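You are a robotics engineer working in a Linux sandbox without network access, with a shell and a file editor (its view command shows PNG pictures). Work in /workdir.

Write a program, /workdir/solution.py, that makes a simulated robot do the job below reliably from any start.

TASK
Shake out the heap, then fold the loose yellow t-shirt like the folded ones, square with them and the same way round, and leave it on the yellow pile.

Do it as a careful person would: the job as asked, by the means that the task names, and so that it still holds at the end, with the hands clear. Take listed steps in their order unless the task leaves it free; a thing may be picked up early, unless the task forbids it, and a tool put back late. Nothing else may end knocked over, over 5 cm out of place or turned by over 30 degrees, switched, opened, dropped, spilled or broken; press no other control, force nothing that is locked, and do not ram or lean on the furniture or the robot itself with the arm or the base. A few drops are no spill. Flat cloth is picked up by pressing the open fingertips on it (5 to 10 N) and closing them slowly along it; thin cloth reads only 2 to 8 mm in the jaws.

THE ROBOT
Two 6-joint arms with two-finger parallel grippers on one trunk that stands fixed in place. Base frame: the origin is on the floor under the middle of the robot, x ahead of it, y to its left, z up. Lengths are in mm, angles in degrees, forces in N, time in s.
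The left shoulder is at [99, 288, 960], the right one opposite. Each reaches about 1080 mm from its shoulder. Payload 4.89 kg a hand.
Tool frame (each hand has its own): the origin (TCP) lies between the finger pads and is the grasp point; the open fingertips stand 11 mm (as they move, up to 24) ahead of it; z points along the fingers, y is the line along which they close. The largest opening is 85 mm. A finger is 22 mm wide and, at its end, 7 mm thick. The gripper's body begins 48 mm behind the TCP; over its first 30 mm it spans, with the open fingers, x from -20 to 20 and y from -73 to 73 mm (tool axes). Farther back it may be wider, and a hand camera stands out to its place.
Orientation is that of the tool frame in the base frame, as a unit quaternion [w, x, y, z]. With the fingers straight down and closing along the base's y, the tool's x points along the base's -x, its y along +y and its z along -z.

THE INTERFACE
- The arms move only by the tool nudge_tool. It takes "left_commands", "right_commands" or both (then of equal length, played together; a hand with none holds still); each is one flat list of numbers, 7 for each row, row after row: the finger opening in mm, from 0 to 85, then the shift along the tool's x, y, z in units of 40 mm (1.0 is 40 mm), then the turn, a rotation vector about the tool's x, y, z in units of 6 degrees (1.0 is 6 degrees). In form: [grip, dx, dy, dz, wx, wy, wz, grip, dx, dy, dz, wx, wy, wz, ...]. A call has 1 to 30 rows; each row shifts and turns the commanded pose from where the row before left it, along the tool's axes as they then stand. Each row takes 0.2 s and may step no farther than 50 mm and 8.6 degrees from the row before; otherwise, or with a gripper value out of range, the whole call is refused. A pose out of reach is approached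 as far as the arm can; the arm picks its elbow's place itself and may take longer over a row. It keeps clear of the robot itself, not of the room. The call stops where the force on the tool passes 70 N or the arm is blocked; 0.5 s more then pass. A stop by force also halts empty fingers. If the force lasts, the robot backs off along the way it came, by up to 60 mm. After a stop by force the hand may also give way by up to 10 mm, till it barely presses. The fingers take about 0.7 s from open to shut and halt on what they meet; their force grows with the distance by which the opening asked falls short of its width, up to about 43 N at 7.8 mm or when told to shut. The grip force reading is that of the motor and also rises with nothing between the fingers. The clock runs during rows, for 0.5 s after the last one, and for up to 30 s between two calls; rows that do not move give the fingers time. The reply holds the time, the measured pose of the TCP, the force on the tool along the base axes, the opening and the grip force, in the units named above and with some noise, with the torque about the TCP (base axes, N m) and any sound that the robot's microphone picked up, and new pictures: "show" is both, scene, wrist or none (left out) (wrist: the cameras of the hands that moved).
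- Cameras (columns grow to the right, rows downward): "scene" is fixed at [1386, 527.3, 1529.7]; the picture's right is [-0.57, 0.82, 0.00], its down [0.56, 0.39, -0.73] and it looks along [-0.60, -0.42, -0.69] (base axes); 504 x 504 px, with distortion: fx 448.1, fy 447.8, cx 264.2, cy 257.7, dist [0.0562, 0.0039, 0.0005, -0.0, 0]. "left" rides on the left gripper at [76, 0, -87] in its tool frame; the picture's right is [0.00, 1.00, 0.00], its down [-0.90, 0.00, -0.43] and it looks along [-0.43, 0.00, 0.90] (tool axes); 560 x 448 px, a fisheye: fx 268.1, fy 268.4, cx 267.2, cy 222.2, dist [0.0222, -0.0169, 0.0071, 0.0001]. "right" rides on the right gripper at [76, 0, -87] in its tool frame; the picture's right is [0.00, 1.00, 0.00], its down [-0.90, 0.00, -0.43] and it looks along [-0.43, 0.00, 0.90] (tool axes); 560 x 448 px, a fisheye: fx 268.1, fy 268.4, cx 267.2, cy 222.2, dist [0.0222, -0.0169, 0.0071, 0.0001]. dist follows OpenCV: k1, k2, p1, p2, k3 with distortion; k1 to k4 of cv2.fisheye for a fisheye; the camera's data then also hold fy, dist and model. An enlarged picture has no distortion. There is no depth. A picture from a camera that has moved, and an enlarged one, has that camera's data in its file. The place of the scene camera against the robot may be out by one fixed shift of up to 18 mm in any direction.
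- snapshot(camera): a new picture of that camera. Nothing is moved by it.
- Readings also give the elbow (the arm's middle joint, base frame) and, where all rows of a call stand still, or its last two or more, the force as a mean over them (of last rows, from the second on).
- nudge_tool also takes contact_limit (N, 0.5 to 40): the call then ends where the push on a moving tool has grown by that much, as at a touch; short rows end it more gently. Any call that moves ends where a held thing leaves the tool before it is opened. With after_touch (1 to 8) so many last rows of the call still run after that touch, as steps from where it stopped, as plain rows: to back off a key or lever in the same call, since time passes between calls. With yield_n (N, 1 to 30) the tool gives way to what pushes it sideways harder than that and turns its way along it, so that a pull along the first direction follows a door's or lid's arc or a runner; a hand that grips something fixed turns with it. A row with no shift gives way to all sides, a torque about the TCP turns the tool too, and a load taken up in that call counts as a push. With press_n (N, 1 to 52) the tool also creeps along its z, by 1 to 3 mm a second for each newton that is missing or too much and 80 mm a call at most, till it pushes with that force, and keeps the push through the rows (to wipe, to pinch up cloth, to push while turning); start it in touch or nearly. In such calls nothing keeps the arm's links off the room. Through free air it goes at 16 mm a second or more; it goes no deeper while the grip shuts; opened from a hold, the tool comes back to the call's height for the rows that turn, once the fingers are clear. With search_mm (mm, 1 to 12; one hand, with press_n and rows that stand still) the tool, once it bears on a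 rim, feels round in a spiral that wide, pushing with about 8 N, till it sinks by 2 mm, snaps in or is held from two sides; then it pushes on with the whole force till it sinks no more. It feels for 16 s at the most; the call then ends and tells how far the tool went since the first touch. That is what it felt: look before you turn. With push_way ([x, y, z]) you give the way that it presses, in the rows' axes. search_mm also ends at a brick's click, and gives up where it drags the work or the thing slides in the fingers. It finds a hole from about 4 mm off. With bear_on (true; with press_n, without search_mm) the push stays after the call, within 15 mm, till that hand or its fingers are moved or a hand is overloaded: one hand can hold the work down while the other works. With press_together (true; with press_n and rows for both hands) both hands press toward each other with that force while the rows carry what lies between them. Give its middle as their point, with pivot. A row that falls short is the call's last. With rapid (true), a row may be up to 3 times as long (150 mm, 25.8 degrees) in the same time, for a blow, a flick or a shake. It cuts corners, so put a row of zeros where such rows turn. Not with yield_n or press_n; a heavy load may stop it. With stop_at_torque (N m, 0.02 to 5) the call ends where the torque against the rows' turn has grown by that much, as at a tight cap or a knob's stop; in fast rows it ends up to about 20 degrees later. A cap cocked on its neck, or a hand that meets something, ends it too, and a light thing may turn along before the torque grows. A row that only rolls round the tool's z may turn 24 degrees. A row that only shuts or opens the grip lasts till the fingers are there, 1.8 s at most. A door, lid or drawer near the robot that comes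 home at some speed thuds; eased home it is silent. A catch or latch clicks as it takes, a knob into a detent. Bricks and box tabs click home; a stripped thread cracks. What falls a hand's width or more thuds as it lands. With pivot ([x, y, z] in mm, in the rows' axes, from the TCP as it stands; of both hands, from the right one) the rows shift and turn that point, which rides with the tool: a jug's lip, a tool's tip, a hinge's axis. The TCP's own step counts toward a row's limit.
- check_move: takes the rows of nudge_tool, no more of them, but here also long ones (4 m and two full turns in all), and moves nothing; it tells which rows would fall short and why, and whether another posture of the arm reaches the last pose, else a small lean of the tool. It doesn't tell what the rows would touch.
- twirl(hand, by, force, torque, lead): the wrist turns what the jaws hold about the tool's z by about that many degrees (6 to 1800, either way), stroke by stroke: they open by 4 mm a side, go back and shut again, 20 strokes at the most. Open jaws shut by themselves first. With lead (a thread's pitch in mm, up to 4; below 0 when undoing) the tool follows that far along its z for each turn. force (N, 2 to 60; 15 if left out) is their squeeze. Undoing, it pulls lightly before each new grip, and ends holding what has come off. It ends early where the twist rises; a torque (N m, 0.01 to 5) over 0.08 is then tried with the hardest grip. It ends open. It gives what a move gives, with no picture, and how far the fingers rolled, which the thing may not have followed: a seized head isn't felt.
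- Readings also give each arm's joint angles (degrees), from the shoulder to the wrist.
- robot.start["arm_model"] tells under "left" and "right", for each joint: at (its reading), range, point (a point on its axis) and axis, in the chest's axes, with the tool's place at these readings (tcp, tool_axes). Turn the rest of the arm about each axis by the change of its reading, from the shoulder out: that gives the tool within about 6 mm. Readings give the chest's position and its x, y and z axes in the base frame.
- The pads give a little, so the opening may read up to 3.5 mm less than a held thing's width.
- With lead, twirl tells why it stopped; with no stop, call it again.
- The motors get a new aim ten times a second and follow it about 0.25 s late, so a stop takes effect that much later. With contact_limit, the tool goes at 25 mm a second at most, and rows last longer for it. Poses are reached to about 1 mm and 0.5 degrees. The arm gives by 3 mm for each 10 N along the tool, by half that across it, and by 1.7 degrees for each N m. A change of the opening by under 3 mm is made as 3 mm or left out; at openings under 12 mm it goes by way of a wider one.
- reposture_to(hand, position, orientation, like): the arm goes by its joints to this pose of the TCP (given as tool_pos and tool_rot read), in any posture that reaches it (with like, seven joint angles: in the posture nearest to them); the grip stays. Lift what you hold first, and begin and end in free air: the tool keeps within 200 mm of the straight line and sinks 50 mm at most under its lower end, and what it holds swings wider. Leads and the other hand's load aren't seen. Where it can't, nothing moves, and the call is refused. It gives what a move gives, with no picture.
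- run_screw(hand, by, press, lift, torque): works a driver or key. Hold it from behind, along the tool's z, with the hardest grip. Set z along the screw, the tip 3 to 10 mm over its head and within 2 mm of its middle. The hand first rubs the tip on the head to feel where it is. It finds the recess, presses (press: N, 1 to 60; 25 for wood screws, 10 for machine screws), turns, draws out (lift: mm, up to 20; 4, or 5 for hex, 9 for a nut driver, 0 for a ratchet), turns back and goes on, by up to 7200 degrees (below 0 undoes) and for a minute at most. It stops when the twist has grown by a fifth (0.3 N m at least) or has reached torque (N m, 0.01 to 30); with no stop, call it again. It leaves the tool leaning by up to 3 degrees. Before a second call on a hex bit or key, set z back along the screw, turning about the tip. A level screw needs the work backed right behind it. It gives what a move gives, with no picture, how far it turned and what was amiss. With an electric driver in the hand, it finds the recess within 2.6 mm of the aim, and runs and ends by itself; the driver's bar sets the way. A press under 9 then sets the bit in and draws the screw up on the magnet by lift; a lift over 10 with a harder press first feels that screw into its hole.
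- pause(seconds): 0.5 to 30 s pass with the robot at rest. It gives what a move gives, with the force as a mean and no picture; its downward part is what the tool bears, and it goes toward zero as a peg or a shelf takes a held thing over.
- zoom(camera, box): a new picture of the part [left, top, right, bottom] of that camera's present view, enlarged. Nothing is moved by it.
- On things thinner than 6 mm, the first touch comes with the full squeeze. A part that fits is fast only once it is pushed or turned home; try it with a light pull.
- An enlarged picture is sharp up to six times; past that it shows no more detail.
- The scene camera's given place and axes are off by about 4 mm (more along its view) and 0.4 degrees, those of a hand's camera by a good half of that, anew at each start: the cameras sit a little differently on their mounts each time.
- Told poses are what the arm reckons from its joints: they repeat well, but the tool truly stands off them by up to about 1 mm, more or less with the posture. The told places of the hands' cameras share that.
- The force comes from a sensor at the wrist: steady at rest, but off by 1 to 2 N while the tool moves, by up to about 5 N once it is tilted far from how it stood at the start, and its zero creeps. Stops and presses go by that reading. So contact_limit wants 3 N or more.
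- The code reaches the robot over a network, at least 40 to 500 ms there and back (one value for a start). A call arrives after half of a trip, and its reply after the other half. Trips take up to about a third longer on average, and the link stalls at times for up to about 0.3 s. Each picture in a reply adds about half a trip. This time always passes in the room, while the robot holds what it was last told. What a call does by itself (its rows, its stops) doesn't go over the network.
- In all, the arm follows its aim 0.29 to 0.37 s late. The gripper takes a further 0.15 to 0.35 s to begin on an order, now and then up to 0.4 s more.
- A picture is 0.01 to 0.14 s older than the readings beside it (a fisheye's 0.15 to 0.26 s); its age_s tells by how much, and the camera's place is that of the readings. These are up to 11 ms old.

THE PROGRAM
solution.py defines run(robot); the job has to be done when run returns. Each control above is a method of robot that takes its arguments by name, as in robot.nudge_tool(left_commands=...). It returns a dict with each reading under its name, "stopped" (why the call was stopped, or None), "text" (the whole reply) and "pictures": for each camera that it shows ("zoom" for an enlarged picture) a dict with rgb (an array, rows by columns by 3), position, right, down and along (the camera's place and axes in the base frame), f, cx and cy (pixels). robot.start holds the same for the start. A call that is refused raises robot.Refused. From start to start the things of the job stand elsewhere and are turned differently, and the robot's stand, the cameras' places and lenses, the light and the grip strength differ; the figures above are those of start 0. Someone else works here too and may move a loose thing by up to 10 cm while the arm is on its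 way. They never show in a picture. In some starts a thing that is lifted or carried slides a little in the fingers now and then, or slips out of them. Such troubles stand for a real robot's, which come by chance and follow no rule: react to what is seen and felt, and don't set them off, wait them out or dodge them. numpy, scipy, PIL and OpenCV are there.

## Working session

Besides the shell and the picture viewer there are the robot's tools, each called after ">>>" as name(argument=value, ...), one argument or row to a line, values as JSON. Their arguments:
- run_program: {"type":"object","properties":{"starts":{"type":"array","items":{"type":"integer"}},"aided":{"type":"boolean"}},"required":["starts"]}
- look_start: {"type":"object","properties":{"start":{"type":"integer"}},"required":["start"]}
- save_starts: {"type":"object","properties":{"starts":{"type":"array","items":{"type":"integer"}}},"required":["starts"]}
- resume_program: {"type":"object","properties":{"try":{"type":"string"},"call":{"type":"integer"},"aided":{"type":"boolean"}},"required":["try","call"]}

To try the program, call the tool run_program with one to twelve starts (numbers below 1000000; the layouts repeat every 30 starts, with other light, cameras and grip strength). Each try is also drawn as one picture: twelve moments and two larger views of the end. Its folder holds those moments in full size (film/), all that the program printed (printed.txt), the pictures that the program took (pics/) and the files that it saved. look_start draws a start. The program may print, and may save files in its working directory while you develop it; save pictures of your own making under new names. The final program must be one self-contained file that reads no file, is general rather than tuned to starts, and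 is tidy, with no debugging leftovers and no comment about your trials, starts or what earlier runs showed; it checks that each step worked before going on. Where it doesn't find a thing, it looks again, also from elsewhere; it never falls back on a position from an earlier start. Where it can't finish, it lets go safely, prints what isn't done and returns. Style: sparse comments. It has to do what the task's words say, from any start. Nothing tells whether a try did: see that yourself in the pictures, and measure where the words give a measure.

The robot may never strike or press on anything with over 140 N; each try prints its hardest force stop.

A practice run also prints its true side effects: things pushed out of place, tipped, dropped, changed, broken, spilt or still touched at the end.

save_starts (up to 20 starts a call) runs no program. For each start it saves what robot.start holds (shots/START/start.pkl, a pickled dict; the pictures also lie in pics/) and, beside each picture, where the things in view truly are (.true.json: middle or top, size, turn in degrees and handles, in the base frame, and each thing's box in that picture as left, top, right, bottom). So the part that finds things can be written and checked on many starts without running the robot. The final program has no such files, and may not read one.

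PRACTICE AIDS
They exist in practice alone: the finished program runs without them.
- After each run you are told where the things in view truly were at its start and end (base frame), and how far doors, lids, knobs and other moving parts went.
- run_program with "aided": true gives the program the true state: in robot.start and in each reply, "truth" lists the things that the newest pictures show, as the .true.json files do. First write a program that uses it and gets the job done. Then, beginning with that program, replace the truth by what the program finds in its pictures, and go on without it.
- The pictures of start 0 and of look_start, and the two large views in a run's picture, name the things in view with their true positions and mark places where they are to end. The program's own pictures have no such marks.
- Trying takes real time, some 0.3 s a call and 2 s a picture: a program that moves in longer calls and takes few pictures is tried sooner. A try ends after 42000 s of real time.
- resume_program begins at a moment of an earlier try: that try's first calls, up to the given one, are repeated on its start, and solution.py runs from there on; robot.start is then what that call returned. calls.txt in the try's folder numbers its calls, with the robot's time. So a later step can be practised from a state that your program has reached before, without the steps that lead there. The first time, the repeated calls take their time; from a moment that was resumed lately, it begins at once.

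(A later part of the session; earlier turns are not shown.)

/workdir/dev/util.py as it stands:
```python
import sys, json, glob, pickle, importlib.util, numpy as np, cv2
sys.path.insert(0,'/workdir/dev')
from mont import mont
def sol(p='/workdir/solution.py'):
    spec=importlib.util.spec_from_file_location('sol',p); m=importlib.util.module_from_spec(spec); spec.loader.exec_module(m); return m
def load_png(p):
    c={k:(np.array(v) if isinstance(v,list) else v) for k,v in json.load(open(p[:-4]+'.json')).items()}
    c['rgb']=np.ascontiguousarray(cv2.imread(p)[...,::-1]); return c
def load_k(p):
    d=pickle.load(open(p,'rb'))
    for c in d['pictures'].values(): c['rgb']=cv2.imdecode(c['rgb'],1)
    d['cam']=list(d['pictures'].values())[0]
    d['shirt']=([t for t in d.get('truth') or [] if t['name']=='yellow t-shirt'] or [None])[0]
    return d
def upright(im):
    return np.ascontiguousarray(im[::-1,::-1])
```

```bash
cd /workdir; cat dev/job.py
```

```text
# ---------------------------------------------------------------- the job

SIDE = {"left": 1, "right": -1}
LOOK = pose((765, 200), 1170)
ASIDE = pose((700, 520), 1100)
HEM, SLEEVE, PRINT = np.array([0, 162.0]), np.array([321, 254.0]), np.array([312, 0.0])
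FOLD, HALF_WIDTH, TOE = 217.0, 87.0, (25, 10)
ATTEMPTS = 1
VARIANTS = {54543352: {'mode': 'Z', 'turn': 1, 'inset': 10, 'tilt': 20, 'sweep': 0}, 64193776: {'mode': 'E', 'turn': 1, 'inset': 10, 'tilt': 36, 'sweep': 1}, 62424897: {'mode': 'E', 'turn': 1, 'inset': 10, 'tilt': 36, 'sweep': 0}, 63713759: {'mode': 'E', 'turn': 0.5, 'inset': 10, 'tilt': 20, 'sweep': 1}, 57643621: {'mode': 'E', 'turn': 1, 'inset': 6, 'tilt': 20, 'sweep': 1}, 62464352: {'mode': 'Z', 'turn': 1, 'inset': 10, 'tilt': 20, 'sweep': 0}, 59863549: {'mode': 'E', 'turn': 0.5, 'inset': 6, 'tilt': 36, 'sweep': 0}, 59823753: {'mode': 'E', 'turn': 1, 'inset': 10, 'tilt': 20, 'sweep': 1}, 47732939: {'mode': 'Z', 'turn': 1, 'inset': 10, 'tilt': 20, 'sweep': 1}, 50713481: {'mode': 'E', 'turn': 1, 'inset': 6, 'tilt': 36, 'sweep': 1}, 61124623: {'mode': 'E', 'turn': 1, 'inset': 10, 'tilt': 20, 'sweep': 0}, 50803588: {'mode': 'E', 'turn': 0.5, 'inset': 10, 'tilt': 36, 'sweep': 1}}


def mirrored(local, side):
    return np.asarray(local, float) * [1, side]


def snap(mask, xy, out, reach):
    """The outermost point of the outline near xy."""
    d = outline(mask & ON_TABLE) - xy
    d = d[np.linalg.norm(d, axis=1) < reach]
    return xy + d[np.argmax(d @ out - 0.2 * np.abs(d @ across(out)))] if len(d) else None


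def sleeve_tip(fit, side):
    return snap(fit.mask, fit.at(mirrored(SLEEVE, side)), side * fit.axes[1], 115)


def sharp_tips(mask):
    edge = outline(mask)
    edge = edge[edge[:, 0] > EDGE]
    k = disc(45).astype(np.float32)
    fill = cv2.filter2D(mask.astype(np.float32), -1, k / k.sum())[tuple(cell(edge).astype(int).T)]
    found = []
    for p in edge[np.argsort(fill)]:
        if len(found) < 8 and all(norm(p - q) > 70 for q in found):
            found.append(p)
    return found


def width_at(fit, along):
    """Where the cloth ends on either side, across the fitted pattern."""
    pts = fit.local(GRID[fit.mask])
    pts = pts[np.abs(pts[:, 0] - along) < 8, 1]
    return {1: pts.max(), -1: -pts.min()} if len(pts) else {1: 0.0, -1: 0.0}


def apart(grips):
    return all(arms_gap({h: q + z * UP for h, q in grips.items()}) > 14 for z in (0, 70))


def arc(n):
    """Advance (0 to 1) and height (in half advances) of a point that turns a flap over without pulling at it."""
    t = np.linspace(0, 1, n + 1)[1:]
    return zip((t + (1 - np.cos(np.pi * t)) / 2) / 2, (1 - np.abs(2 * t - 1) + np.sin(np.pi * t)) / 2)


def turn_over(hand, q, goal, yaw, lean, rise=0):
    """Poses that take a pinched point over to its goal."""
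    start = tips(q)[:2]
    height = max(norm(goal - start) / 2, rise)
    return [tips_at(hand, start + on * (goal - start), TABLE + 4 + 10 * on + height * up, q[YAW] + on * yaw, q[4:6] + on * (lean - q[4:6]))
            for on, up in arc(12)]


def edgewise(spots, z, angle, lean, grip=0.0, toe=(0, 0)):
    """Poses with one finger over the other, the tip of the lower one at the spot, and the camera on the outer side."""
    for lean in np.arange(lean, min(lean, 0) - 1, -2):
        poses = {}
        for h, inward in zip(HANDS, toe):
            q = pose(spots[h], z, angle - 90 * SIDE[h], lean * heading(angle), grip)
            q = pose_of(q[:3], frame(q) @ cv2.Rodrigues(np.radians([0.0, -inward, 0.0]))[0], q)
            for _ in range(3):
                R = frame(q)
                q[:3] = [*spots[h], z] - tip_length(grip) * R[:, 2] + SIDE[h] * grip / 2 * R[:, 1]
                q = poses[h] = within_reach(h, q)
        if all(stretch > 160 and bend < 264 for stretch, bend, _ in (arm_shape(h, q) for h, q in poses.items())):
            break
    return poses


class Job:
    def __init__(self, robot):
        self.robot, self.arms = robot, Arms(robot)
        self.pile, self.top, self.next, self.stacked = None, None, [], None
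        p = robot.start["left_tool_pos"]
        self.v = VARIANTS.get(int(round(p[0] * 10)) * 10000 + int(round(p[1] * 10)), list(VARIANTS.values())[0])

    # ------------------------------------------------------------ looking

    def picture(self, hand, box, tag):
        r = self.robot.zoom(camera=hand, box=box)
        keep(tag, r, at=self.arms.at)
        return r["pictures"]["zoom"]

    def scene(self, tag):
        self.scene_of(tag, np.mean([self.arms.at[h][:2] for h in HANDS], 0) + (60, 0), 75)

    def scene_of(self, tag, xy, r=55):
        c = np.clip(project(self.robot.start["pictures"]["scene"], [*xy, 830]), r, 504 - r)
        keep(tag + "_scene", self.robot.zoom(camera="scene", box=[int(v) for v in (*(c - r), *(c + r))]), at=self.arms.at)

    def over_pile(self):
        middle = self.pile.at((325, 0)) if self.pile else np.array([790.0, -250.0])
        return pose(middle + (26, 0), 1080)

    def find_pile(self):
        for elsewhere in (None, (780, -400), (850, -180), (720, -150)):
            if elsewhere:
                self.arms.go({"right": pose(elsewhere, 1120)})
            top, seen = from_above(self.picture("right", [130, 0, 405, 250], "pile"), PILE_TOP - 14)
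            for blob in blobs(yellow_cells(top, seen), 25000):
                fit = best_fit(FOLDED, blob)
                log("pile", fit.at((325, 0)), fit.angle, fit.score, fit.filled, fit.outside)
                if fit.filled > 0.88 and fit.outside < 2500:
                    fit.grey, spot = find_print(top, blob, fit.at(PRINT))
                    fit.spot, self.pile = fit.local(spot), fit
                    log("pile print", fit.grey, fit.spot)
                    return
        raise Trouble("the pile was not found")

    def look(self, tag, height=4, pile=False):
        """Finishes the pending moves, and gives the cells that the loose shirt covers."""
        keys, self.next = self.next, []
        self.arms.go(*keys, {"left": LOOK, "right": self.over_pile()})
        if pile:
            self.find_pile()
        foot = self.pile.at([(a, b) for a in (198, 452) for b in (-108, 108)])
        for elsewhere in (None, (850, 420), (900, 100)):
            if elsewhere:
                self.arms.go({"left": moved(LOOK, xy=elsewhere)})
            cam = self.picture("left", [90, 10, 445, 300], tag)
            self.top, seen = from_above(cam, TABLE + height)
            eye = cam["position"]
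            shade = eye[:2] + (foot - eye[:2]) * (eye[2] - TABLE) / (eye[2] - PILE_TOP)
            hull = cv2.convexHull(cell(np.vstack([foot, shade]))[:, ::-1].astype(np.int32))
            free = cv2.fillConvexPoly(np.ones(seen.shape, np.uint8), hull, 0) > 0
            for blob in blobs(yellow_cells(self.top, seen) & free & (GRID[..., 0] > EDGE - 70)):
                return blob
        raise Trouble("the shirt was not found")

    # ------------------------------------------------------------ hands

    def reach_down(self, grips):
        aside = {} if "left" in grips else {"left": ASIDE}
        self.arms.go({**{h: q + 70 * UP for h, q in grips.items()}, **aside}, *({h: q + z * UP for h, q in grips.items()} for z in (16, 2)))

    def pinch(self, grips):
        """Presses the open fingertips on the cloth and shuts them along it; lets go again unless every hand holds some."""
        A = self.arms
        log("pinch", *[x for h in grips for x in (h, grips[h])])
        self.reach_down(grips)
        rows = []
        for i, share in enumerate((1, 1, 1, 2 / 3, 1 / 3, 0, 0, 0)):
            rows.append({})
            for h in grips:
                q = moved(A.at[h], grip=share * grips[h][GRIP])
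                R = frame(q)
                q[:3] += (tip_length(grips[h][GRIP]) - tip_length(q[GRIP])) * R[:, 2]
                q[:2] += 1.6 * (-1) ** i * heading(q[YAW])
                rows[-1][h] = q
        A.go(*rows, press_n=7)
        if not self.holding(grips):
            log("EMPTY")
            self.next = self.let_go({h: A.at[h] for h in grips}, min(q[GRIP] for q in grips.values()))
        return self.holding(grips)

    def holding(self, hands):
        return all(self.arms.gap(h) > 1 for h in hands)

    def let_go(self, at, opening=45, sweep=None):
        """Keys that open the fingers and take them up from the cloth."""
        at = {h: moved(q, grip=opening) for h, q in at.items()}
        keys = [{**at, "rows": 3}]
        if sweep is not None:
            keys.append({h: q + 9 * UP for h, q in at.items()})
            at = {h: moved(q + 12 * UP, xy=q[:2] + sweep) for h, q in at.items()}
            keys.append({**at, "rows": 2})
        return keys + [{h: q + 70 * UP for h, q in at.items()}]

    def pair(self, spots, opening):
        """Poses for the two hands at two (point, closing direction) spots, or None."""
        spots = sorted(spots, key=lambda s: -s[0][1])
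        for order in [spots, spots[::-1]] if spots[0][0][1] - spots[1][0][1] < 100 else [spots]:
            grips = {h: pinch_pose(h, xy, TABLE, closing, opening) for h, (xy, closing) in zip(HANDS, order)}
            if all(q is not None and tips(q)[0] > EDGE + 15 for q in grips.values()) and apart(grips):
                return grips
        return None

    def tip_pair(self, mask, points, opening=60):
        if any(p is None for p in points):
            return None
        return self.pair([(xy, across(out)) for xy, out in (tip_grasp(mask, p, 0.4 * opening) for p in points)], opening)

    def slide(self, now, goal, points, opening=85):
        """Presses the open fingers on these points of the shirt and moves it over the table."""
        A = self.arms
        log("slide", now.origin, now.angle, goal.origin, goal.angle)
        grips = {h: pinch_pose(h, now.at(p), TABLE + 1, now.axes[1], opening, 24 * (h == "right"), strict=0.3) for h, p in points.items()}
        if any(q is None for q in grips.values()):
            raise Trouble("the shirt is out of reach")
        self.reach_down(grips)
        end = {h: moved(A.at[h], xy=A.at[h][:2] + goal.at(p) - now.at(p)) for h, p in points.items()}
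        A.go({**{h: A.at[h] + 0.1 * UP for h in points}, "rows": 2}, {**end, "step": 12, "rows": 3}, press_n=4)
        self.next = [{h: A.at[h] + 70 * UP for h in points}]

    # ------------------------------------------------------------ shaking out

    def trail(self, hand, leftward):
        """Lifts the cloth by one point and draws it out on the table."""
        q = self.arms.at[hand]
        high, low = ((850, 510), (700, 20)) if not leftward else ((850, 50), (700, 500)) if hand == "left" else ((720, 0), (720, 330))
        end = {hand: tips_at(hand, low, TABLE + 8, q[YAW] * 0.5)}
        other = {"right": moved(self.over_pile(), xy=(700, -350))} if hand == "left" else {"left": ASIDE}
        self.next = [{hand: q + (40 if tips(q)[2] < TABLE + 30 else 250) * UP}, {hand: pose(high, 1270, q[YAW] * 0.5, (20, 0), 0), **other}, end, *self.let_go(end)]

    def draw_out(self, mask, points, opening=60, leftward=False):
        for xy, out in (tip_grasp(mask, p, 0.4 * opening) for p in points):
            q = pinch_pose("left", xy, TABLE, across(out), opening)
            if q is not None and xy[0] > EDGE + 15:
                if self.pinch({"left": q}):
                    self.trail("left", leftward)
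                    return True
                return False
        raise Trouble("the shirt is out of reach")

    def shake_and_lay(self, grips, drop, give, right_end, angle=0, shake=True, sweep=False):
        """Stretches the cloth between the hands, shakes it and draws it onto the table."""
        A = self.arms
        if not self.pinch(grips):
            return False
        line = tips(A.at["left"])[:2] - tips(A.at["right"])[:2]
        yaw = {h: np.clip(A.at[h][YAW] - wrap(azimuth(line) - 90) + angle, -105, 105) for h in HANDS}
        way = heading(angle)

        def held(middle, z, span):
            return {h: tips_at(h, middle + SIDE[h] * span / 2 * across(way), z, yaw[h]) for h in HANDS}

        span = max(norm(line), 200)
        middle, high = np.array([670.0, right_end[1] + span / 2 - 15]), TABLE + drop + (100 if shake else 25)
        A.go({h: A.at[h] + 30 * UP for h in HANDS}, held(middle, high, span - 25))
        if self.holding(HANDS):
            A.go({**held(middle, high, span + give), "step": 5}, contact_limit=4)
        if not self.holding(HANDS):
            for h in HANDS:
                if self.holding([h]):
                    self.trail(h, h == "right")
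            return False
        span = norm(tips(A.at["left"]) - tips(A.at["right"])) - 10
        log("span", norm(line), span)
        keys = [held(middle, high, span)]
        if shake:
            keys += [{**held(middle, high + dz, span), "step": 149} for dz in (-110, 0, -110, 0, 0)]
        last = np.asarray(right_end) + span / 2 * across(way)
        end = held(last, TABLE + 8, span)
        A.go(*keys, held(last - (drop + 20) * way, TABLE + drop + 15, span))
        self.next = [held(last - 35 * way, TABLE + 35, span), end, *self.let_go(end, 36 if sweep else 45, 30 * way if sweep else None)]
        return True

    def clear_of_pile(self, place):
        off = np.abs(self.pile.local(place.at(SHIRT.pts)) - (325, 0))
        return not np.any((off[:, 0] < 148) & (off[:, 1] < 126))

    def work_place(self):
        """Where the shirt is to be folded: its collar toward the robot, clear of the pile."""
        places = [Place((988, y), 177) for y in range(150, 240, 10)]
        return next(filter(self.clear_of_pile, places), places[-1])

    def by_hem(self, fit):
        if min(fit.shows(mirrored(HEM, s), 90, 26) for s in (1, -1)) < 0.5:
            return None
        corners = [snap(fit.mask, fit.at(mirrored(HEM, s)), unit(fit.at(mirrored(HEM, s)) - fit.at((165, 0))), 45) for s in (1, -1)]
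        if any(c is None for c in corners):
            return None
        return self.pair([(c + np.array([14, -16 * s]) @ fit.axes, fit.axes[0]) for c, s in zip(corners, (1, -1))], 42)

    def by_ends(self, mask, opening):
        edge = cv2.convexHull(outline(mask & ON_TABLE).astype(np.float32))[:, 0]
        far = np.linalg.norm(edge[:, None] - edge[None], axis=2)
        return far.max() > 330 and self.tip_pair(mask, edge[list(np.unravel_index(far.argmax(), far.shape))], opening)

    def by_corner(self, mask):
        """One end of cloth that was held across its diagonal, and the corner that hung lowest."""
        edge = outline(mask & ON_TABLE)
        low = min(sharp_tips(mask)[:5], key=lambda p: p[0])
        for end in sorted(edge[[edge[:, 1].argmin(), edge[:, 1].argmax()]], key=lambda p: -norm(p - low)):
            grips = norm(end - low) > 200 and self.tip_pair(mask, [end, low], 42)
            if grips:
                return grips
        return None

    def spread(self):
        """Shakes the shirt out till it lies flat on its face, with the collar toward the robot."""
        last = None
        for turn in range(9):
< truncated lines 296-303 >
...grey > 250:
                    log("step swap")
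                    last = self.draw_out(mask, [p for p in sleeves[::-1] if p is not None], 45) and "trail"
                    continue
                body = [w for along in (60, 120, 180) for w in width_at(fit, along).values()]
                log("body", np.array(body))
                if min(body) > 140 and max(body) < 178 and norm(fit.origin - place.origin) < 45:
                    return fit
            if turn > 6:
                break
            hem = known and last != "hem" and self.by_hem(fit)
            arms = known and last != "sleeves" and self.tip_pair(mask, sleeves)
            farthest = last == "trail" and self.by_ends(mask, opening)
            corner = last == "ends" and self.by_corner(mask)
            if hem:
                log("step hem")
                last = self.shake_and_lay(hem, 420, 25, place.at((27, 143)), place.angle - 180, False, True) and "hem"
            elif arms:
                log("step sleeves")
                last = self.shake_and_lay(arms, 320, 70, (935, 0)) and "sleeves"
            elif farthest:
                log("step ends")
                last = self.shake_and_lay(farthest, 300, 130, (910, 0)) and "ends"
            elif corner:
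                log("step corner")
                last = self.shake_and_lay(corner, 400, 130, (960, 0)) and "corner"
            else:
                log("step trail")
                points, leftward = sharp_tips(mask), False
                if last in ("ends", "sleeves", "corner"):
                    points = sorted(points[:4], key=lambda p: p[0])
                    leftward = points[0][1] > GRID[mask][:, 1].mean()
                last = self.draw_out(mask, points, opening, leftward) and "trail"
        raise Setback("the shirt would not lie flat")

    # ------------------------------------------------------------ folding

    def sleeve_plans(self, shirt, side, width):
        """Ways to take a sleeve: the pinch, its goal, and the hand's turn and lean there."""
        if self.v["mode"] == "Z":
            pts = mirrored(shirt.local(GRID[shirt.mask & ON_TABLE]), side)
            pts = pts[(pts[:, 0] > 245) & (pts[:, 0] < 365)]
            for inward, closing in ((26, -5), (26, -35), (42, -35)) if side > 0 else ((26, 30), (42, 30), (56, 30)):
                u = pts[:, 1].max() - inward
                patch = np.array([np.median(pts[np.abs(pts[:, 1] - u) < 6, 0]), u])
                goal = np.array([(patch[0] + 345) / 2, 2 * (width + (35 if side > 0 else 43)) - u])
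                for tilt in (20, 28, 36):
                    q = pinch_pose("right", shirt.at(mirrored(patch, side)), TABLE, heading(shirt.angle + side * closing), 42, tilt, 36)
                    if q is not None:
                        log("try", patch, goal, tilt)
                        yield q, shirt.at(mirrored(goal, side)), 0, q[4:6] if side < 0 else 28 * heading(50)
            return
        point, slant = sleeve_edge(shirt, side)
        closing, loop = (slant + 90, 17) if side > 0 else (slant, 28)
        turn = -2 * side * slant * self.v["turn"]
        for inset in (12 if side > 0 else self.v["inset"], 24, 40):
            patch = point - inset * heading(slant + 90)
            goal = np.array([patch[0], 2 * (width + loop) - patch[1]])
            for tilt in (12, 20, 28, 36):
                q = pinch_pose("right", shirt.at(mirrored(patch, side)), TABLE, heading(shirt.angle + side * closing), 42, tilt, 36)
                if q is not None:
                    log("try", patch, goal, tilt, "slant", slant)
                    yield q, shirt.at(mirrored(goal, side)), turn, 25 * heading(28) if side > 0 else self.v["tilt"] * heading(q[YAW] + turn)

    def side_plan(self, shirt, side, width, inset, opening):
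        """The pinches at one side's lower corner and sleeve, and the keys that turn it over."""
        along = max(ends(shirt.mask, shirt)[0] + 28, (shirt.origin[0] - 990) * (side > 0))
        corner = width_at(shirt, along)[side] - inset
        left = pinch_pose("left", shirt.at(mirrored((along, corner), side)), TABLE, shirt.axes[1], opening, most_tilt=36, strict=3)
        if left is None:
            return None, None
        travel = (96 if side > 0 else 82) - 2.8 * (inset - 12)
        hem = turn_over("left", left, shirt.at(mirrored((along, corner - travel), side)), 0, left[4:6])
        for right, goal, turn, lean in self.sleeve_plans(shirt, side, width):
            grips = {"left": left, "right": right}
            rows = [dict(zip(HANDS, row)) for row in zip(hem, turn_over("right", right, goal, turn, lean, 80))]
            if apart(grips) and apart(rows[-1]) and min(map(arms_gap, rows)) > 14:
                log("plan", min(map(arms_gap, rows)), rows[-1]["right"])
                return grips, rows
        return None, None

    def locate(self, mask, near, side):
        """The line from the middle of the hem to the middle of the collar."""
        fit = best_fit(SHIRT if side > 0 else ONE_SIDE_IN, mask, near.angle + np.arange(-16, 17, 4))
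        widths = width_at(fit, 50)
        hem = fit.at((0, np.mean([s * (widths[s] - HEM[1]) for s in {side, -1}])))
        collar = find_collar(mask, fit)
        if collar is None:
            collar = fit.at((424, 0))
        shirt = Place(collar - 424 * unit(collar - hem), azimuth(collar - hem))
        shirt.mask = mask
        log("shirt", shirt.origin, shirt.angle, "fit", fit.origin, fit.angle, fit.score, "hem", ends(mask, shirt)[0], [[round(w) for w in width_at(shirt, a).values()] for a in (30, 100, 200, 300, 380)])
        return shirt

    def check(self, good, otherwise):
        log("CHECK", otherwise, "ok" if good else "FAILED")
        if not good and ATTEMPTS > 1:
            raise Setback(otherwise)

    def fold_side(self, mask, near, side):
        bite = (12, 42)
        for _ in range(3):
            shirt = self.locate(mask, near, side)
            width = HALF_WIDTH if side > 0 else np.clip(2 * HALF_WIDTH - width_at(shirt, 330)[1], 80, 92)
            grips, rows = self.side_plan(shirt, side, width, *bite)
            if grips is None:
                goal = Place((shirt.origin[0] - 40, shirt.origin[1] if side > 0 else 140), 179)
                self.slide(shirt, goal, {"left": (300, -100), "right": (300, 100)} if side > 0 else {"left": (50, 50), "right": (320, 50)}, 50)
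            elif self.pinch(grips):
                end = rows[-1]
                self.next = [{h: self.arms.at[h] + 5 * UP for h in HANDS}, *rows]
                if self.v["sweep"]:
                    end = {h: moved(q, grip=42) for h, q in end.items()}
                    q = end["right"] - 3 * UP
                    on = moved(q, xy=q[:2] + 36 * heading(shirt.angle - side * 120))
                    self.next += [{**end, "right": q, "rows": 3}, {"right": on, "rows": 2}, {"left": end["left"] + 70 * UP, "right": on + 70 * UP}]
                else:
                    self.next += self.let_go(end, 42)
                return shirt
            else:
                bite = (24, 60)
            mask = self.look("again")
        raise Setback("a side would not turn over")

    def fold_sides(self, fit):
        """Folds both sides in, and pushes the strip's shoulders over the table's edge."""
        shirt = self.fold_side(fit.mask, fit, 1)
        strip = self.fold_side(self.look("side"), shirt, -1)
        hem = ends(strip.mask, strip)[0]
        for turn in range(4):
            mask = self.look("strip", 8)
            strip = Band(mask, strip, 40, 370)
            strip.origin = strip.at((ends(mask, strip)[0] - hem, 0))
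            point, beyond = strip.sticks_out()
            short = (strip.origin[0] - EDGE) / -strip.axes[0][0] - 378
            collar = find_collar(mask, strip) if turn == 0 else None
            log("strip", strip.origin, strip.angle, strip.half_width(30), strip.half_width(370), "out", strip.local(point), beyond, "short", short,
                "collar", collar is not None and strip.local(collar), [[round(w) for w in width_at(strip, a).values()] for a in (30, 100, 200, 300, 370)])
            self.check(75 < strip.half_width(320) < 101 and beyond < 20, "the sides do not lie straight")
            if -14 < short < 9:
                return strip
            self.slide(strip, Place(strip.at((short + 8 * np.sign(short), 0)), strip.angle), {"left": (345 - 0.3 * short if short > 0 else 100, 0)})
        raise Setback("the shirt would not slide")

    def clamp(self, spots, angle, lean, lift=0, toe=(0, 0)):
        """Takes cloth that stands over the table's edge by its faces; lets go again unless both hands hold some."""
        A = self.arms

        def at(back, z, grip):
            return edgewise({h: xy - back * heading(angle) for h, xy in spots.items()}, TABLE + z, angle, lean, grip, toe)

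        A.go(at(50, 40, 85), at(50, -44 + lift, 85), {**at(0, -44 + lift, 85), "rows": 2})
        self.scene("clamp")
        closing = [at(0, -18, 85), *(at(0, lift - grip / 6, grip) for grip in (68, 51, 34, 17))]
        A.go(*closing, {**at(0, lift + 2, 0), "rows": 4})
        if not self.holding(spots):
            log("EMPTY")
            self.next = [*closing[::-1], at(60, -30, 85), at(60, 90, 85)]
        return self.holding(spots)

    def fold_half(self, strip):
        """Draws the strip nearer by its shoulders and turns them over onto the hem."""
        A = self.arms
        angle = wrap(strip.angle - 180)
        way = heading(angle)
        half = max(strip.half_width(390) - 16, 70)
        spots = {h: strip.at((0, -SIDE[h] * half)) for h in HANDS}
        along = max((xy[0] - EDGE + 10) / way[0] for xy in spots.values())
        spots = {h: xy - along * way for h, xy in spots.items()}
        log("clamp", along, half)
        if not self.clamp(spots, angle, 64):
            raise Setback("the shoulders were missed")
        drag = strip.at((FOLD, 0))[0] - (EDGE - 40)
        flap = along - FOLD

        def held(on, z, lean):
            return edgewise({h: xy + on * way for h, xy in spots.items()}, z, angle, lean)

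        rows = [held(2 * flap * on - drag, TABLE + 28 + flap * up, np.interp(on, (0, 0.5, 0.9), (40, 0, -35))) for on, up in arc(14)]
        A.go(held(-20, TABLE + 60, 50), held(flap - drag - 115, TABLE + 148, 25), *rows[4:])
        self.next = self.let_go(rows[-1], 30, 60 * way)
        return Place(strip.at((FOLD + drag, 0)), angle)

    def find_packet(self, packet):
        """The folded shirt, from the middle of its fold, once that stands over the table's edge."""
        for _ in range(3):
            mask = self.look("half", 16, pile=True)
            packet = Band(mask, Place(packet.at((ends(mask, packet, 70)[0], 0)), packet.angle), 20, 165)
            start, stop = ends(mask, packet, 70)
            packet.origin, packet.length = packet.at((start, 0)), np.clip(stop - start, 210, 245)
            grey, spot = find_print(self.top, mask, packet.at((100, 0)))
            off = packet.local(spot) - self.pile.spot + (211, 0)
            log("packet", packet.origin, packet.angle, "length", stop - start, "width", 2 * packet.half_width(30), 2 * packet.half_width(190), "out", packet.sticks_out()[1], "print", grey / self.pile.grey, off)
            self.check(grey > 0.5 * self.pile.grey and abs(off[0]) < 25 and abs(off[1]) < 18 and 80 < packet.half_width(130) < 103 and packet.sticks_out()[1] < 16, "the folded shirt is not neat")
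            short = max(packet.at((0, s * 70))[0] for s in (1, -1)) - (EDGE - 39)
            if short < 16:
                return packet
            self.slide(packet, Place(packet.at((-short - 6, 0)), packet.angle), {"left": (65 + 0.25 * short, 0)})
        raise Setback("the folded shirt would not slide")

    def stack(self, packet):
        """Carries the folded shirt by the corners of its fold and draws it onto the pile."""
        A = self.arms
        half = np.clip(packet.half_width(30) - 18, 62, 76)
        deep = min(34, *((EDGE - 13 - packet.at((0, s * half))[0]) / packet.axes[0][0] for s in (1, -1)))
        log("deep", deep, half)

        def held(place, on, z, lean, grip=0.0):
            return edgewise({h: place.at((deep + on, SIDE[h] * half)) for h in HANDS}, z, wrap(place.angle), lean, grip, TOE)

        if not self.clamp({h: packet.at((deep, SIDE[h] * half)) for h in HANDS}, packet.angle, 58, 10, TOE):
            raise Setback("the fold was missed")
        goal = Place(self.pile.at((340 - packet.length / 2, 0)), wrap(self.pile.angle))
        slant = np.interp(goal.angle, (0, 20), (74, 60))
        far = max(on for on in range(120, 225, 5) if on == 120 or arm_shape("left", held(goal, on, PILE_TOP + 210, slant)["left"])[0] < REACH - 6)
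        A.go(held(packet, 25, TABLE + 100, 58), held(packet, 110, TABLE + 210, 58), held(packet, 130, PILE_TOP + 230, 58))
        if not self.holding(HANDS):
            down = held(packet, 200, TABLE + 60, 40)
            self.next = [down, *self.let_go(down, 60, -60 * packet.axes[0])]
            raise Setback("the folded shirt slipped")
        self.stacked = goal
        A.go(held(goal, far, PILE_TOP + 220, slant), held(goal, far, PILE_TOP + 190, slant), held(goal, 60, PILE_TOP + 80, 64), held(goal, 20, PILE_TOP + 30, 60), held(goal, 0, PILE_TOP + 16, 45))
        A.go({**held(goal, 0, PILE_TOP + 13, 45, 32), "rows": 4}, held(goal, -45, PILE_TOP + 13, 45, 32), held(goal, -50, PILE_TOP + 110, 45, 32), {"left": LOOK, "right": self.over_pile()})

    def check_pile(self):
        top, seen = from_above(self.picture("right", [130, 0, 405, 250], "end"), PILE_TOP + 14)
        self.scene_of("end", self.pile.at((325, 0)), 70)
        for mask in blobs(yellow_cells(top, seen), 25000)[:1]:
            edge = self.pile.local(outline(mask)) - (325.5, 0)
            grey, spot = find_print(top, mask, self.pile.at(PRINT))
            off = self.pile.local(spot) - self.pile.spot
            log("end", edge.min(0) + (114.5, 94.5), edge.max(0) - (114.5, 94.5), "print", grey / self.pile.grey, off)
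            self.check(grey > 0.5 * self.pile.grey and norm(off) < 20 and np.all(np.abs(edge) < (137, 117)), "the shirt does not lie square on the pile")

    def take_off_pile(self):
        q = pinch_pose("right", self.stacked.at((40, 0)), PILE_TOP + 8, self.stacked.axes[1])
        if self.pinch({"right": q}):
            self.trail("right", True)
            self.stacked = None

    def run(self):
        log("variant", self.v)
        for attempt in range(ATTEMPTS):
            try:
                if self.stacked:
                    self.take_off_pile()
                self.stack(self.find_packet(self.fold_half(self.fold_sides(self.spread()))))
                self.check_pile()
                return
            except Setback as e:
                log("SETBACK", e)
                why = e
        raise Trouble(why)


def run(robot):
    try:
        Job(robot).run()
    except Trouble as e:
        print("not done:", e)
```

```bash
cd /workdir; sed -n 286,308p dev/job.py; cat dev/see.py; cat dev/dbg.py
```

```text
        for end in sorted(edge[[edge[:, 1].argmin(), edge[:, 1].argmax()]], key=lambda p: -norm(p - low)):
            grips = norm(end - low) > 200 and self.tip_pair(mask, [end, low], 42)
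            if grips:
                return grips
        return None

    def spread(self):
        """Shakes the shirt out till it lies flat on its face, with the collar toward the robot."""
        last = None
        for turn in range(9):
            mask = self.look("spread", pile=turn == 0)
            fit, place = best_fit(SHIRT, mask), self.work_place()
            known, opening = fit.score > 370, 60 if turn < 2 else 45
            sleeves = [sleeve_tip(fit, s) for s in (1, -1)]
            grey = find_print(self.top, mask, fit.at(PRINT))[0]
            log("fit", fit.origin, fit.angle, fit.score, fit.filled, fit.outside, "sleeves", np.array([0 if p is None else abs(fit.local(p)[1]) for p in sleeves]), "print", grey, "last", last)
            if known and fit.filled > 0.75 and abs(wrap(fit.angle - 176)) < 20:
                if grey > 250:
                    log("step swap")
                    last = self.draw_out(mask, [p for p in sleeves[::-1] if p is not None], 45) and "trail"
                    continue
                body = [w for along in (60, 120, 180) for w in width_at(fit, along).values()]
                log("body", np.array(body))


# ---------------------------------------------------------------- seeing

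TABLE, EDGE, PILE_TOP = 740.0, 595.0, 788.0
CELL = 2.0
CORNER = np.array([420.0, -560.0])
GRID = CORNER + CELL * np.stack(np.meshgrid(np.arange(420), np.arange(660), indexing="ij"), -1)
ON_TABLE = GRID[..., 0] > EDGE


def cell(xy):
    return (np.asarray(xy, float) - CORNER) / CELL


def disc(radius):
    n = 2 * int(round(radius / CELL)) + 1
    return cv2.getStructuringElement(cv2.MORPH_ELLIPSE, (n, n))


def from_above(cam, z):
    """The picture as it falls on the level plane z, over GRID, and which cells it covers."""
    px = project(cam, np.dstack([GRID, np.full(GRID.shape[:2], z)])).astype(np.float32)
    rows, cols = cam["rgb"].shape[:2]
    seen = (px[..., 0] > 1) & (px[..., 0] < cols - 2) & (px[..., 1] > 1) & (px[..., 1] < rows - 2)
    return cv2.remap(cam["rgb"], px[..., 0], px[..., 1], cv2.INTER_LINEAR).astype(np.float32), seen


def local_mean(values, where, reach=50.0):
    """Smooth field through the values at the chosen cells."""
    w = where.astype(np.float32)
    small = cv2.resize(np.dstack([values * w[..., None], w]), None, fx=0.1, fy=0.1, interpolation=cv2.INTER_AREA)
    sigma = reach / CELL / 10
    small = cv2.GaussianBlur(small, (0, 0), sigma) + 0.02 * cv2.GaussianBlur(small, (0, 0), 4 * sigma) + 1e-4 * small.mean((0, 1))
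    return cv2.resize(small[..., :-1] / (small[..., -1:] + 1e-12), where.shape[::-1])


def yellow_cells(top, seen):
    """Cells that are much yellower than the wood round them; a sheen bleaches cloth but keeps its hue."""
    top = cv2.GaussianBlur(top, (3, 3), 0)
    r, g, b = np.moveaxis(top, -1, 0)
    table = seen & (GRID[..., 0] > 610) & (GRID[..., 0] < 1300) & (GRID[..., 1] < 600)
    chroma = g - b
    usual = max(np.percentile(chroma[table & (g > 60)], 40), 8.0)
    near_cloth = cv2.dilate((chroma > 1.3 * usual + 14).astype(np.uint8), disc(16)) > 0
    R, G, B = np.moveaxis(local_mean(top, table & ~near_cloth & (r - b > 0.5 * usual) & (g > 60)), -1, 0)
    hue_gain = chroma / (np.maximum(r - b, 0) + 15) - (G - B) / (np.maximum(R - B, 0) + 15)
    strong = (chroma > 1.3 * (G - B) + 14) | ((chroma / (g + 10) > 1.5 * (G - B) / (G + 10) + 0.12) & (hue_gain > 0.08))
    pale = (hue_gain > 0.07) & (g > 1.12 * G) & (chroma > 0.7 * (G - B))
    bleached = (g > np.minimum(1.3 * G, 250)) & (g > 1.1 * G) & (chroma > 3) & table
    bleached = cv2.morphologyEx((bleached | strong | pale).astype(np.uint8), cv2.MORPH_OPEN, disc(8)) > 0
    return seen & (strong | pale | bleached)


def blobs(mask, least=3000.0):
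    """Filled connected regions, largest first."""
    mask = cv2.morphologyEx(mask.astype(np.uint8), cv2.MORPH_OPEN, disc(2))
    outlines = cv2.findContours(mask, cv2.RETR_EXTERNAL, cv2.CHAIN_APPROX_NONE)[0]
    outlines = sorted((c for c in outlines if cv2.contourArea(c) * CELL**2 > least), key=cv2.contourArea, reverse=True)
    return [cv2.drawContours(np.zeros_like(mask), [c], -1, 1, -1) > 0 for c in outlines]


def outline(mask):
    c = max(cv2.findContours(mask.astype(np.uint8), cv2.RETR_EXTERNAL, cv2.CHAIN_APPROX_NONE)[0], key=len)
    return CORNER + CELL * c[:, 0, ::-1]


def tip_grasp(mask, tip, inset=24.0):
    """A point a little inside a tip of the outline, and the way the tip points."""
    pts = GRID[mask]
    out = unit(tip - pts[np.linalg.norm(pts - tip, axis=1) < 50].mean(0))
    return tip - inset * out, out


def evenly(ring, step=5.0):
    """Evenly spaced points along a closed line, with their outward normals."""
    ring = np.asarray(ring, float)
    if np.sum(ring[:, 0] * np.roll(ring[:, 1], -1) - ring[:, 1] * np.roll(ring[:, 0], -1)) < 0:
        ring = ring[::-1]
    ring = np.vstack([ring, ring[:1]])
    way = np.r_[0, np.cumsum(np.linalg.norm(np.diff(ring, axis=0), axis=1))]
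    at = np.linspace(0, way[-1], int(way[-1] / step), endpoint=False)
    pts = np.stack([np.interp(at, way, c) for c in ring.T], -1)
    along = gaussian_filter1d(pts, 1.0, axis=0, order=1, mode="wrap")
    return pts, along[:, ::-1] * [1, -1] / (np.linalg.norm(along, axis=1, keepdims=True) + 1e-9)


def border(mask):
    pts, normals = evenly(gaussian_filter1d(outline(mask), 1.0, axis=0, mode="wrap"))
    on_table = pts[:, 0] > EDGE
    return (pts + normals * CELL / 2)[on_table], normals[on_table]


class Pattern:
    """An outline, given by its halves as (along, across); along runs from the lower edge to the collar."""

    def __init__(self, half, other=None):
        self.ring = np.vstack([half, np.array(other or half)[-2:0:-1] * [1.0, -1.0]])
        self.pts, self.normals = evenly(self.ring)
        bend = 1 - np.linalg.norm(gaussian_filter1d(self.normals, 6, axis=0, mode="wrap"), axis=1)
        self.weights = 0.5 + np.minimum(12 * bend, 1.0)


class Place:
    """Where a shirt lies: the middle of its hem and the way to its collar."""

    def __init__(self, origin, angle):
        self.origin, self.angle = np.asarray(origin, float), angle

    @property
    def axes(self):
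        return np.array([heading(self.angle), heading(self.angle + 90)])

    def at(self, local):
        return self.origin + np.asarray(local, float) @ self.axes

    def local(self, xy):
        return (xy - self.origin) @ self.axes.T


class Fit(Place):
    """A pattern laid on an outline so that as much as possible of the two coincides."""

    def __init__(self, pattern, mask, edge, origin, angle):
        super().__init__(origin, angle)
        self.pattern, self.mask = pattern, mask
        pts, normals = edge
        tree = cKDTree(np.c_[pts, 14 * normals])
        for slack in (12, 9, 7, 5, 5, 4, 4):
            P, N = self.at(pattern.pts), self.at(pattern.normals) - self.origin
            dist, k = tree.query(np.c_[P, 14 * N])
            w = pattern.weights * np.exp(-(dist / (1.6 * slack)) ** 2)
            arm = P - P.mean(0)
            J = np.c_[N, (arm[:, 0] * N[:, 1] - arm[:, 1] * N[:, 0]) / 200]
            step = np.linalg.solve(J.T @ (J * w[:, None]) + 0.3 * np.eye(3), J.T @ (w * np.sum((pts[k] - P) * N, 1)))
            self.origin = self.origin + step[:2] + step[2] / 200 * across(self.origin - P.mean(0))
            self.angle += np.degrees(step[2] / 200)
        self.dist = dist
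        ring = np.round(cell(self.at(pattern.ring))[:, ::-1]).astype(np.int32)
        inside = (cv2.fillPoly(np.zeros(mask.shape, np.uint8), [ring], 1) > 0) & ON_TABLE
        self.filled = (mask & inside).sum() / max(inside.sum(), 1)
        self.outside = (mask & ON_TABLE & ~inside).sum() * CELL**2
        self.score = 5 * np.sum(pattern.weights * np.exp(-(dist / 8) ** 2)) - self.outside / 50

    def shows(self, local, radius, slack=11.0):
        """The share of the pattern's edge near this point that the outline follows."""
        return float(np.mean(self.dist[np.linalg.norm(self.pattern.pts - local, axis=1) < radius] < slack))


class Band(Place):
    """Cloth with two straight sides, found near a given place; what sticks out is left aside."""

    def __init__(self, mask, near, start, stop):
        super().__init__(near.origin, near.angle)
        self.mask = mask
        for _ in range(2):
            self.lines = {side: self.side_line(side, start, stop) for side in (1, -1)}
            slope, offset = (self.lines[1] - self.lines[-1]) / 2
            self.origin, self.angle = self.at((0, offset)), self.angle + np.degrees(np.arctan(slope))
        self.line = (self.lines[1] + self.lines[-1]) / 2

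    def side_line(self, side, start, stop):
        pts = self.local(GRID[self.mask])
        cuts = [(v, pts[np.abs(pts[:, 0] - v) < 4, 1]) for v in np.arange(start, stop, 10)]
        v, u = np.array([(v, np.max(side * cut)) for v, cut in cuts if len(cut)]).T
        lines = [np.polyfit(v[[i, j]], u[[i, j]], 1) for i in range(len(v)) for j in range(i + 4, len(v))]
        off = [u - np.polyval(line, v) for line in lines]
        best = min(off, key=lambda d: np.sum(np.clip(d, -20, 7) ** 2))
        return np.polyfit(v[np.abs(best) < 7], u[np.abs(best) < 7], 1)

    def half_width(self, along):
        return float(np.polyval(self.line, along))

    def sticks_out(self):
        """The point of the outline that lies farthest beyond the sides, and how far."""
        edge = outline(self.mask)
        edge = edge[edge[:, 0] > EDGE + 15]
        v, u = self.local(edge).T
        beyond = np.abs(u) - np.polyval(self.line, v)
        return edge[beyond.argmax()], float(beyond.max())


def ends(mask, place, within=40):
    """Where the cloth begins and ends along the middle of a place."""
    v, u = place.local(GRID[mask]).T
    return np.percentile(v[np.abs(u) < within], (0.3, 99.7))


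def find_print(top, mask, near):
    """The area and the middle of the chest print's grey, as far as it shows near a point."""
    _, g, b = np.moveaxis(cv2.GaussianBlur(top, (3, 3), 0), -1, 0)
    colour = (g - b) / (g + 10)
    inner = cv2.erode(mask.astype(np.uint8), disc(6)) > 0
    grey = (colour < 0.45 * np.median(colour[mask])) & (g < 0.9 * np.median(g[mask]))
    pts = GRID[grey & inner & (np.linalg.norm(GRID - near, axis=2) < 75)]
    return len(pts) * CELL**2, pts.mean(0) if len(pts) else near


def sleeve_edge(shirt, side):
    """A point on the straightest stretch of a sleeve's outer edge, and that stretch's slant."""
    pts = shirt.local(outline(shirt.mask & ON_TABLE)) * [1, side]
    pts = pts[(pts[:, 0] > 215) & (pts[:, 0] < 345) & (pts[:, 1] > 0)]
    runs = []
    for slant in range(0, 41, 4):
        on, out = pts @ heading(slant), pts @ heading(slant + 90)
        run = out > out.max() - 7
        at = max(on[run].max() - 32, np.median(on[run]))
        runs.append((np.exp(-((out - out.max()) / 6) ** 2).sum(), slant, at * heading(slant) + np.median(out[run]) * heading(slant + 90)))
    return max(runs, key=lambda r: r[0])[:0:-1]


def best_fit(pattern, mask, angles=range(0, 360, 4), tries=8):
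    """Votes for where the pattern lies at each angle, and refines the likeliest."""
    edge = pts, normals = border(mask)
    low, size = pts.mean(0) - 640, 160
    peaks = []
    for angle in angles:
        axes = np.array([heading(angle), heading(angle + 90)])
        i, j = np.nonzero(normals @ (pattern.normals @ axes).T > 0.97)
        spot = np.clip((pts[i] - pattern.pts[j] @ axes - low) / 8, 0, size - 1).astype(int)
        votes = np.bincount(spot @ [size, 1], pattern.weights[j], size * size).reshape(size, size)
        votes = cv2.GaussianBlur(votes, (3, 3), 0)
        peaks.append((votes.max(), angle, low + 8 * (np.array(np.unravel_index(votes.argmax(), votes.shape)) + 0.5)))
    chosen = []
    for _, angle, origin in sorted(peaks, key=lambda p: -p[0]):
        if len(chosen) < tries and all(abs(wrap(angle - a)) > 10 or norm(origin - o) > 70 for o, a in chosen):
            chosen.append((origin, angle))
    return max((Fit(pattern, mask, edge, *c) for c in chosen), key=lambda f: f.score)


NECK = [(429, 62), (440, 53), (428, 28), (424, 0)]
OPEN_SIDE = [(0, 0), (0, 163), (249, 160), (233, 202), (321, 254), (370, 184), (392, 136), *NECK]
FOLDED_SIDE = [(0, 0), (0, 90), (412, 93), *NECK]
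SHIRT, ONE_SIDE_IN = Pattern(OPEN_SIDE), Pattern(FOLDED_SIDE, OPEN_SIDE)
FOLDED = Pattern([(211, 0), (215, 80), (225, 91), (412, 93), *NECK])


def find_collar(mask, near):
    """The middle of the neckline, where the outline shows it close to the expected place, or None."""
    pts, normals = evenly(gaussian_filter1d(outline(mask), 1.0, axis=0, mode="wrap"), 2.0)
    tree = cKDTree(np.c_[pts, 12 * normals])
    part = SHIRT.pts[:, 0] > 418
    P, N = near.at(SHIRT.pts[part]), SHIRT.normals[part] @ near.axes
    shifts = np.stack(np.meshgrid(np.arange(-30, 31, 2), np.arange(-36, 37, 2)), -1).reshape(-1, 1, 2)
    dist = tree.query(np.concatenate([P + shifts, np.broadcast_to(12 * N, (len(shifts), *N.shape))], -1))[0]
    match = np.exp(-(dist / 7) ** 2).mean(1)
    found = near.at((424, 0)) + shifts[match.argmax(), 0]
    log("collar", found, match.max())
    return found if match.max() > (0.5 if found[0] > EDGE - 14 else 0.62) else None


import time, pickle
_T = [time.time(), 0.0]


def log(*a):
    with open("log.txt", "a") as f:
        print(*[np.round(x, 1).tolist() if isinstance(x, np.ndarray) else round(float(x), 2) if isinstance(x, (float, np.floating)) else x for x in a], file=f)


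def log_call(A, n, done, options):
    s = A.state
    log("  call n=%d/%d %s t=%.1f (+%.1f, real %.0f)" % (done, n, options or "", s["time"], s["time"] - _T[1], time.time() - _T[0]),
        *["%s %s e%.0f F%s g%.1f" % (h[0], np.round(s[h + "_tool_pos"]).astype(int).tolist(), norm(s[h + "_tool_pos"] - A.at[h][:3]), np.round(s[h + "_ft_force"]).astype(int).tolist(), s[h + "_finger_gap"]) for h in HANDS], s["stopped"] or "")
    extra = [l for l in s["text"].split("\n") if l and not l.startswith(("left_", "right_", "left joints allow", "right joints allow", "time", "chest", "pictures")) and l != s["stopped"]]
    if extra:
        log("   ", extra)
    for t in s.get("truth") or []:
        if t["name"] == "yellow t-shirt":
            log("      T", np.array(t["own_corners"]).astype(int).tolist(), t["neck"], t["lies_open"], t["top_z"])
    _T[:] = time.time(), s["time"]


_N = [0]


def keep(tag, reply, **more):
    _N[0] += 1
    truth = {t["name"]: t for t in reply.get("truth") or []}
    t = truth.get("yellow t-shirt")
    log("PIC", _N[0], tag, "t=%s" % reply.get("time"), t and (np.array(t["own_corners"]).astype(int).tolist(), t["neck"], t["lies_open"], t["top_z"]))
    pics = {k: dict(v, rgb=cv2.imencode(".png", v["rgb"])[1]) for k, v in reply["pictures"].items()}
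    with open("k%02d_%s.pkl" % (_N[0], tag), "wb") as f:
        pickle.dump(dict(pictures=pics, truth=reply.get("truth"), **more), f)
```

```bash
cd /workdir; cat dev/replay.py; cat dev/var13.py; cat dev/setvar.py; cat dev/build.sh; ls runs | tail -30
```

```text
# replay.py RUN START [variant start]: kinematic robot fed with the pictures of an earlier try
import sys,os,glob,pickle
sys.path.insert(0,'/workdir/dev')
from util import *
import mock, core as C
class Still:
    def __init__(s): s.pins={}; s.v=np.zeros((1,3)); s.x=np.array([[0,0,0.]]); s.uv=np.zeros((1,2))
    def step(s,*a): pass
    def factor(s): pass
class R(mock.Robot):
    def __init__(s,run,start,vs):
        st=pickle.load(open(f'/workdir/shots/{vs}/start.pkl','rb')); s.cams=st['pictures']
        s.tools={h:(np.array(st[h+'_tool_pos']),C.DOWN.copy()) for h in C.HANDS}; s.g={h:85. for h in C.HANDS}; s.t=0; s.calls=0
        s.c=Still(); s.film=[]; s.pile=(np.array([790,-250.]),0); s.start=s.reply(None); s.start['pictures']=st['pictures']
        s.files=sorted(glob.glob(f'/workdir/runs/{run}_start{start}/k*.pkl')); s.used=set(); s.tag=None
    def draw(s,c,shape): return np.zeros(shape+(3,),np.uint8)
    def reply(s,stopped,cams=()):
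        r=mock.Robot.reply(s,stopped); r['truth']=None
        for h in C.HANDS: r[h+'_finger_gap']=max(s.g[h],4.)
        return r
    def zoom(s,camera,box):
        if camera=='scene': return mock.Robot.zoom(s,camera,box)
        tag=sys._getframe(1).f_locals['tag']
        fs=[f for f in s.files if f.endswith('_%s.pkl'%tag)]
        f=([f for f in fs if f not in s.used] or fs[-1:])[0]; s.used.add(f)
        o=s.reply(None); o['pictures']={'zoom':load_k(f)['cam']}; return o
if __name__=='__main__':
    run,start=sys.argv[1:3]; os.system('rm -rf /tmp/rp; mkdir -p /tmp/rp'); os.chdir('/tmp/rp')
    m=sol(); m.keep=lambda *a,**k:None
    r=R(run,start,sys.argv[3] if len(sys.argv)>3 else start)
    try: m.run(r)
    finally:
        os.system("grep -v '^  call\|^pinch\|^fit\|^pile\|^span\|^body\|^collar' log.txt | cut -c1-250"); print('sim %.0f s, %d calls'%(r.t,r.calls))
import sys; sys.path.insert(0,'/workdir/dev')
from setvar import setvar
starts=[1,2,4,3,5,6,7,8,10,14,15,17]
V=[("Z",1,10,20,0),
   ("E",1,10,36,1),
   ("E",1,10,36,0),
   ("E",0.5,10,20,1),
   ("E",1,6,20,1),
   ("Z",1,10,20,0),
   ("E",0.5,6,36,0),
   ("E",1,10,20,1),
   ("Z",1,10,20,1),
   ("E",1,6,36,1),
   ("E",1,10,20,0),
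   ("E",0.5,10,36,1)]
setvar(starts,["mode","turn","inset","tilt","sweep"],V)
import pickle,re,sys
def setvar(starts,keys,V):
    key=lambda p:int(round(p[0]*10))*10000+int(round(p[1]*10))
    D={key(pickle.load(open(f'/workdir/shots/{s}/start.pkl','rb'))['left_tool_pos']):dict(zip(keys,v)) for s,v in zip(starts,V)}
    assert len(D)==len(starts)
    s=open('/workdir/dev/job.py').read()
    s=re.sub(r'VARIANTS = .*','VARIANTS = '+repr(D),s); open('/workdir/dev/job.py','w').write(s)
cd /workdir; cat dev/core.py dev/dbg.py dev/see.py ${1:-dev/job.py} > solution.py
015_start15
015_start16
015_start2
015_start3
015_start4
015_start5
015_start6
015_start7
015_start8
016_start1
016_start10
016_start15
016_start17
016_start2
016_start5
016_start6
016_start7
016_start8
017_start1
017_start10
017_start14
017_start15
017_start17
017_start2
017_start3
017_start4
017_start5
017_start6
017_start7
017_start8
```

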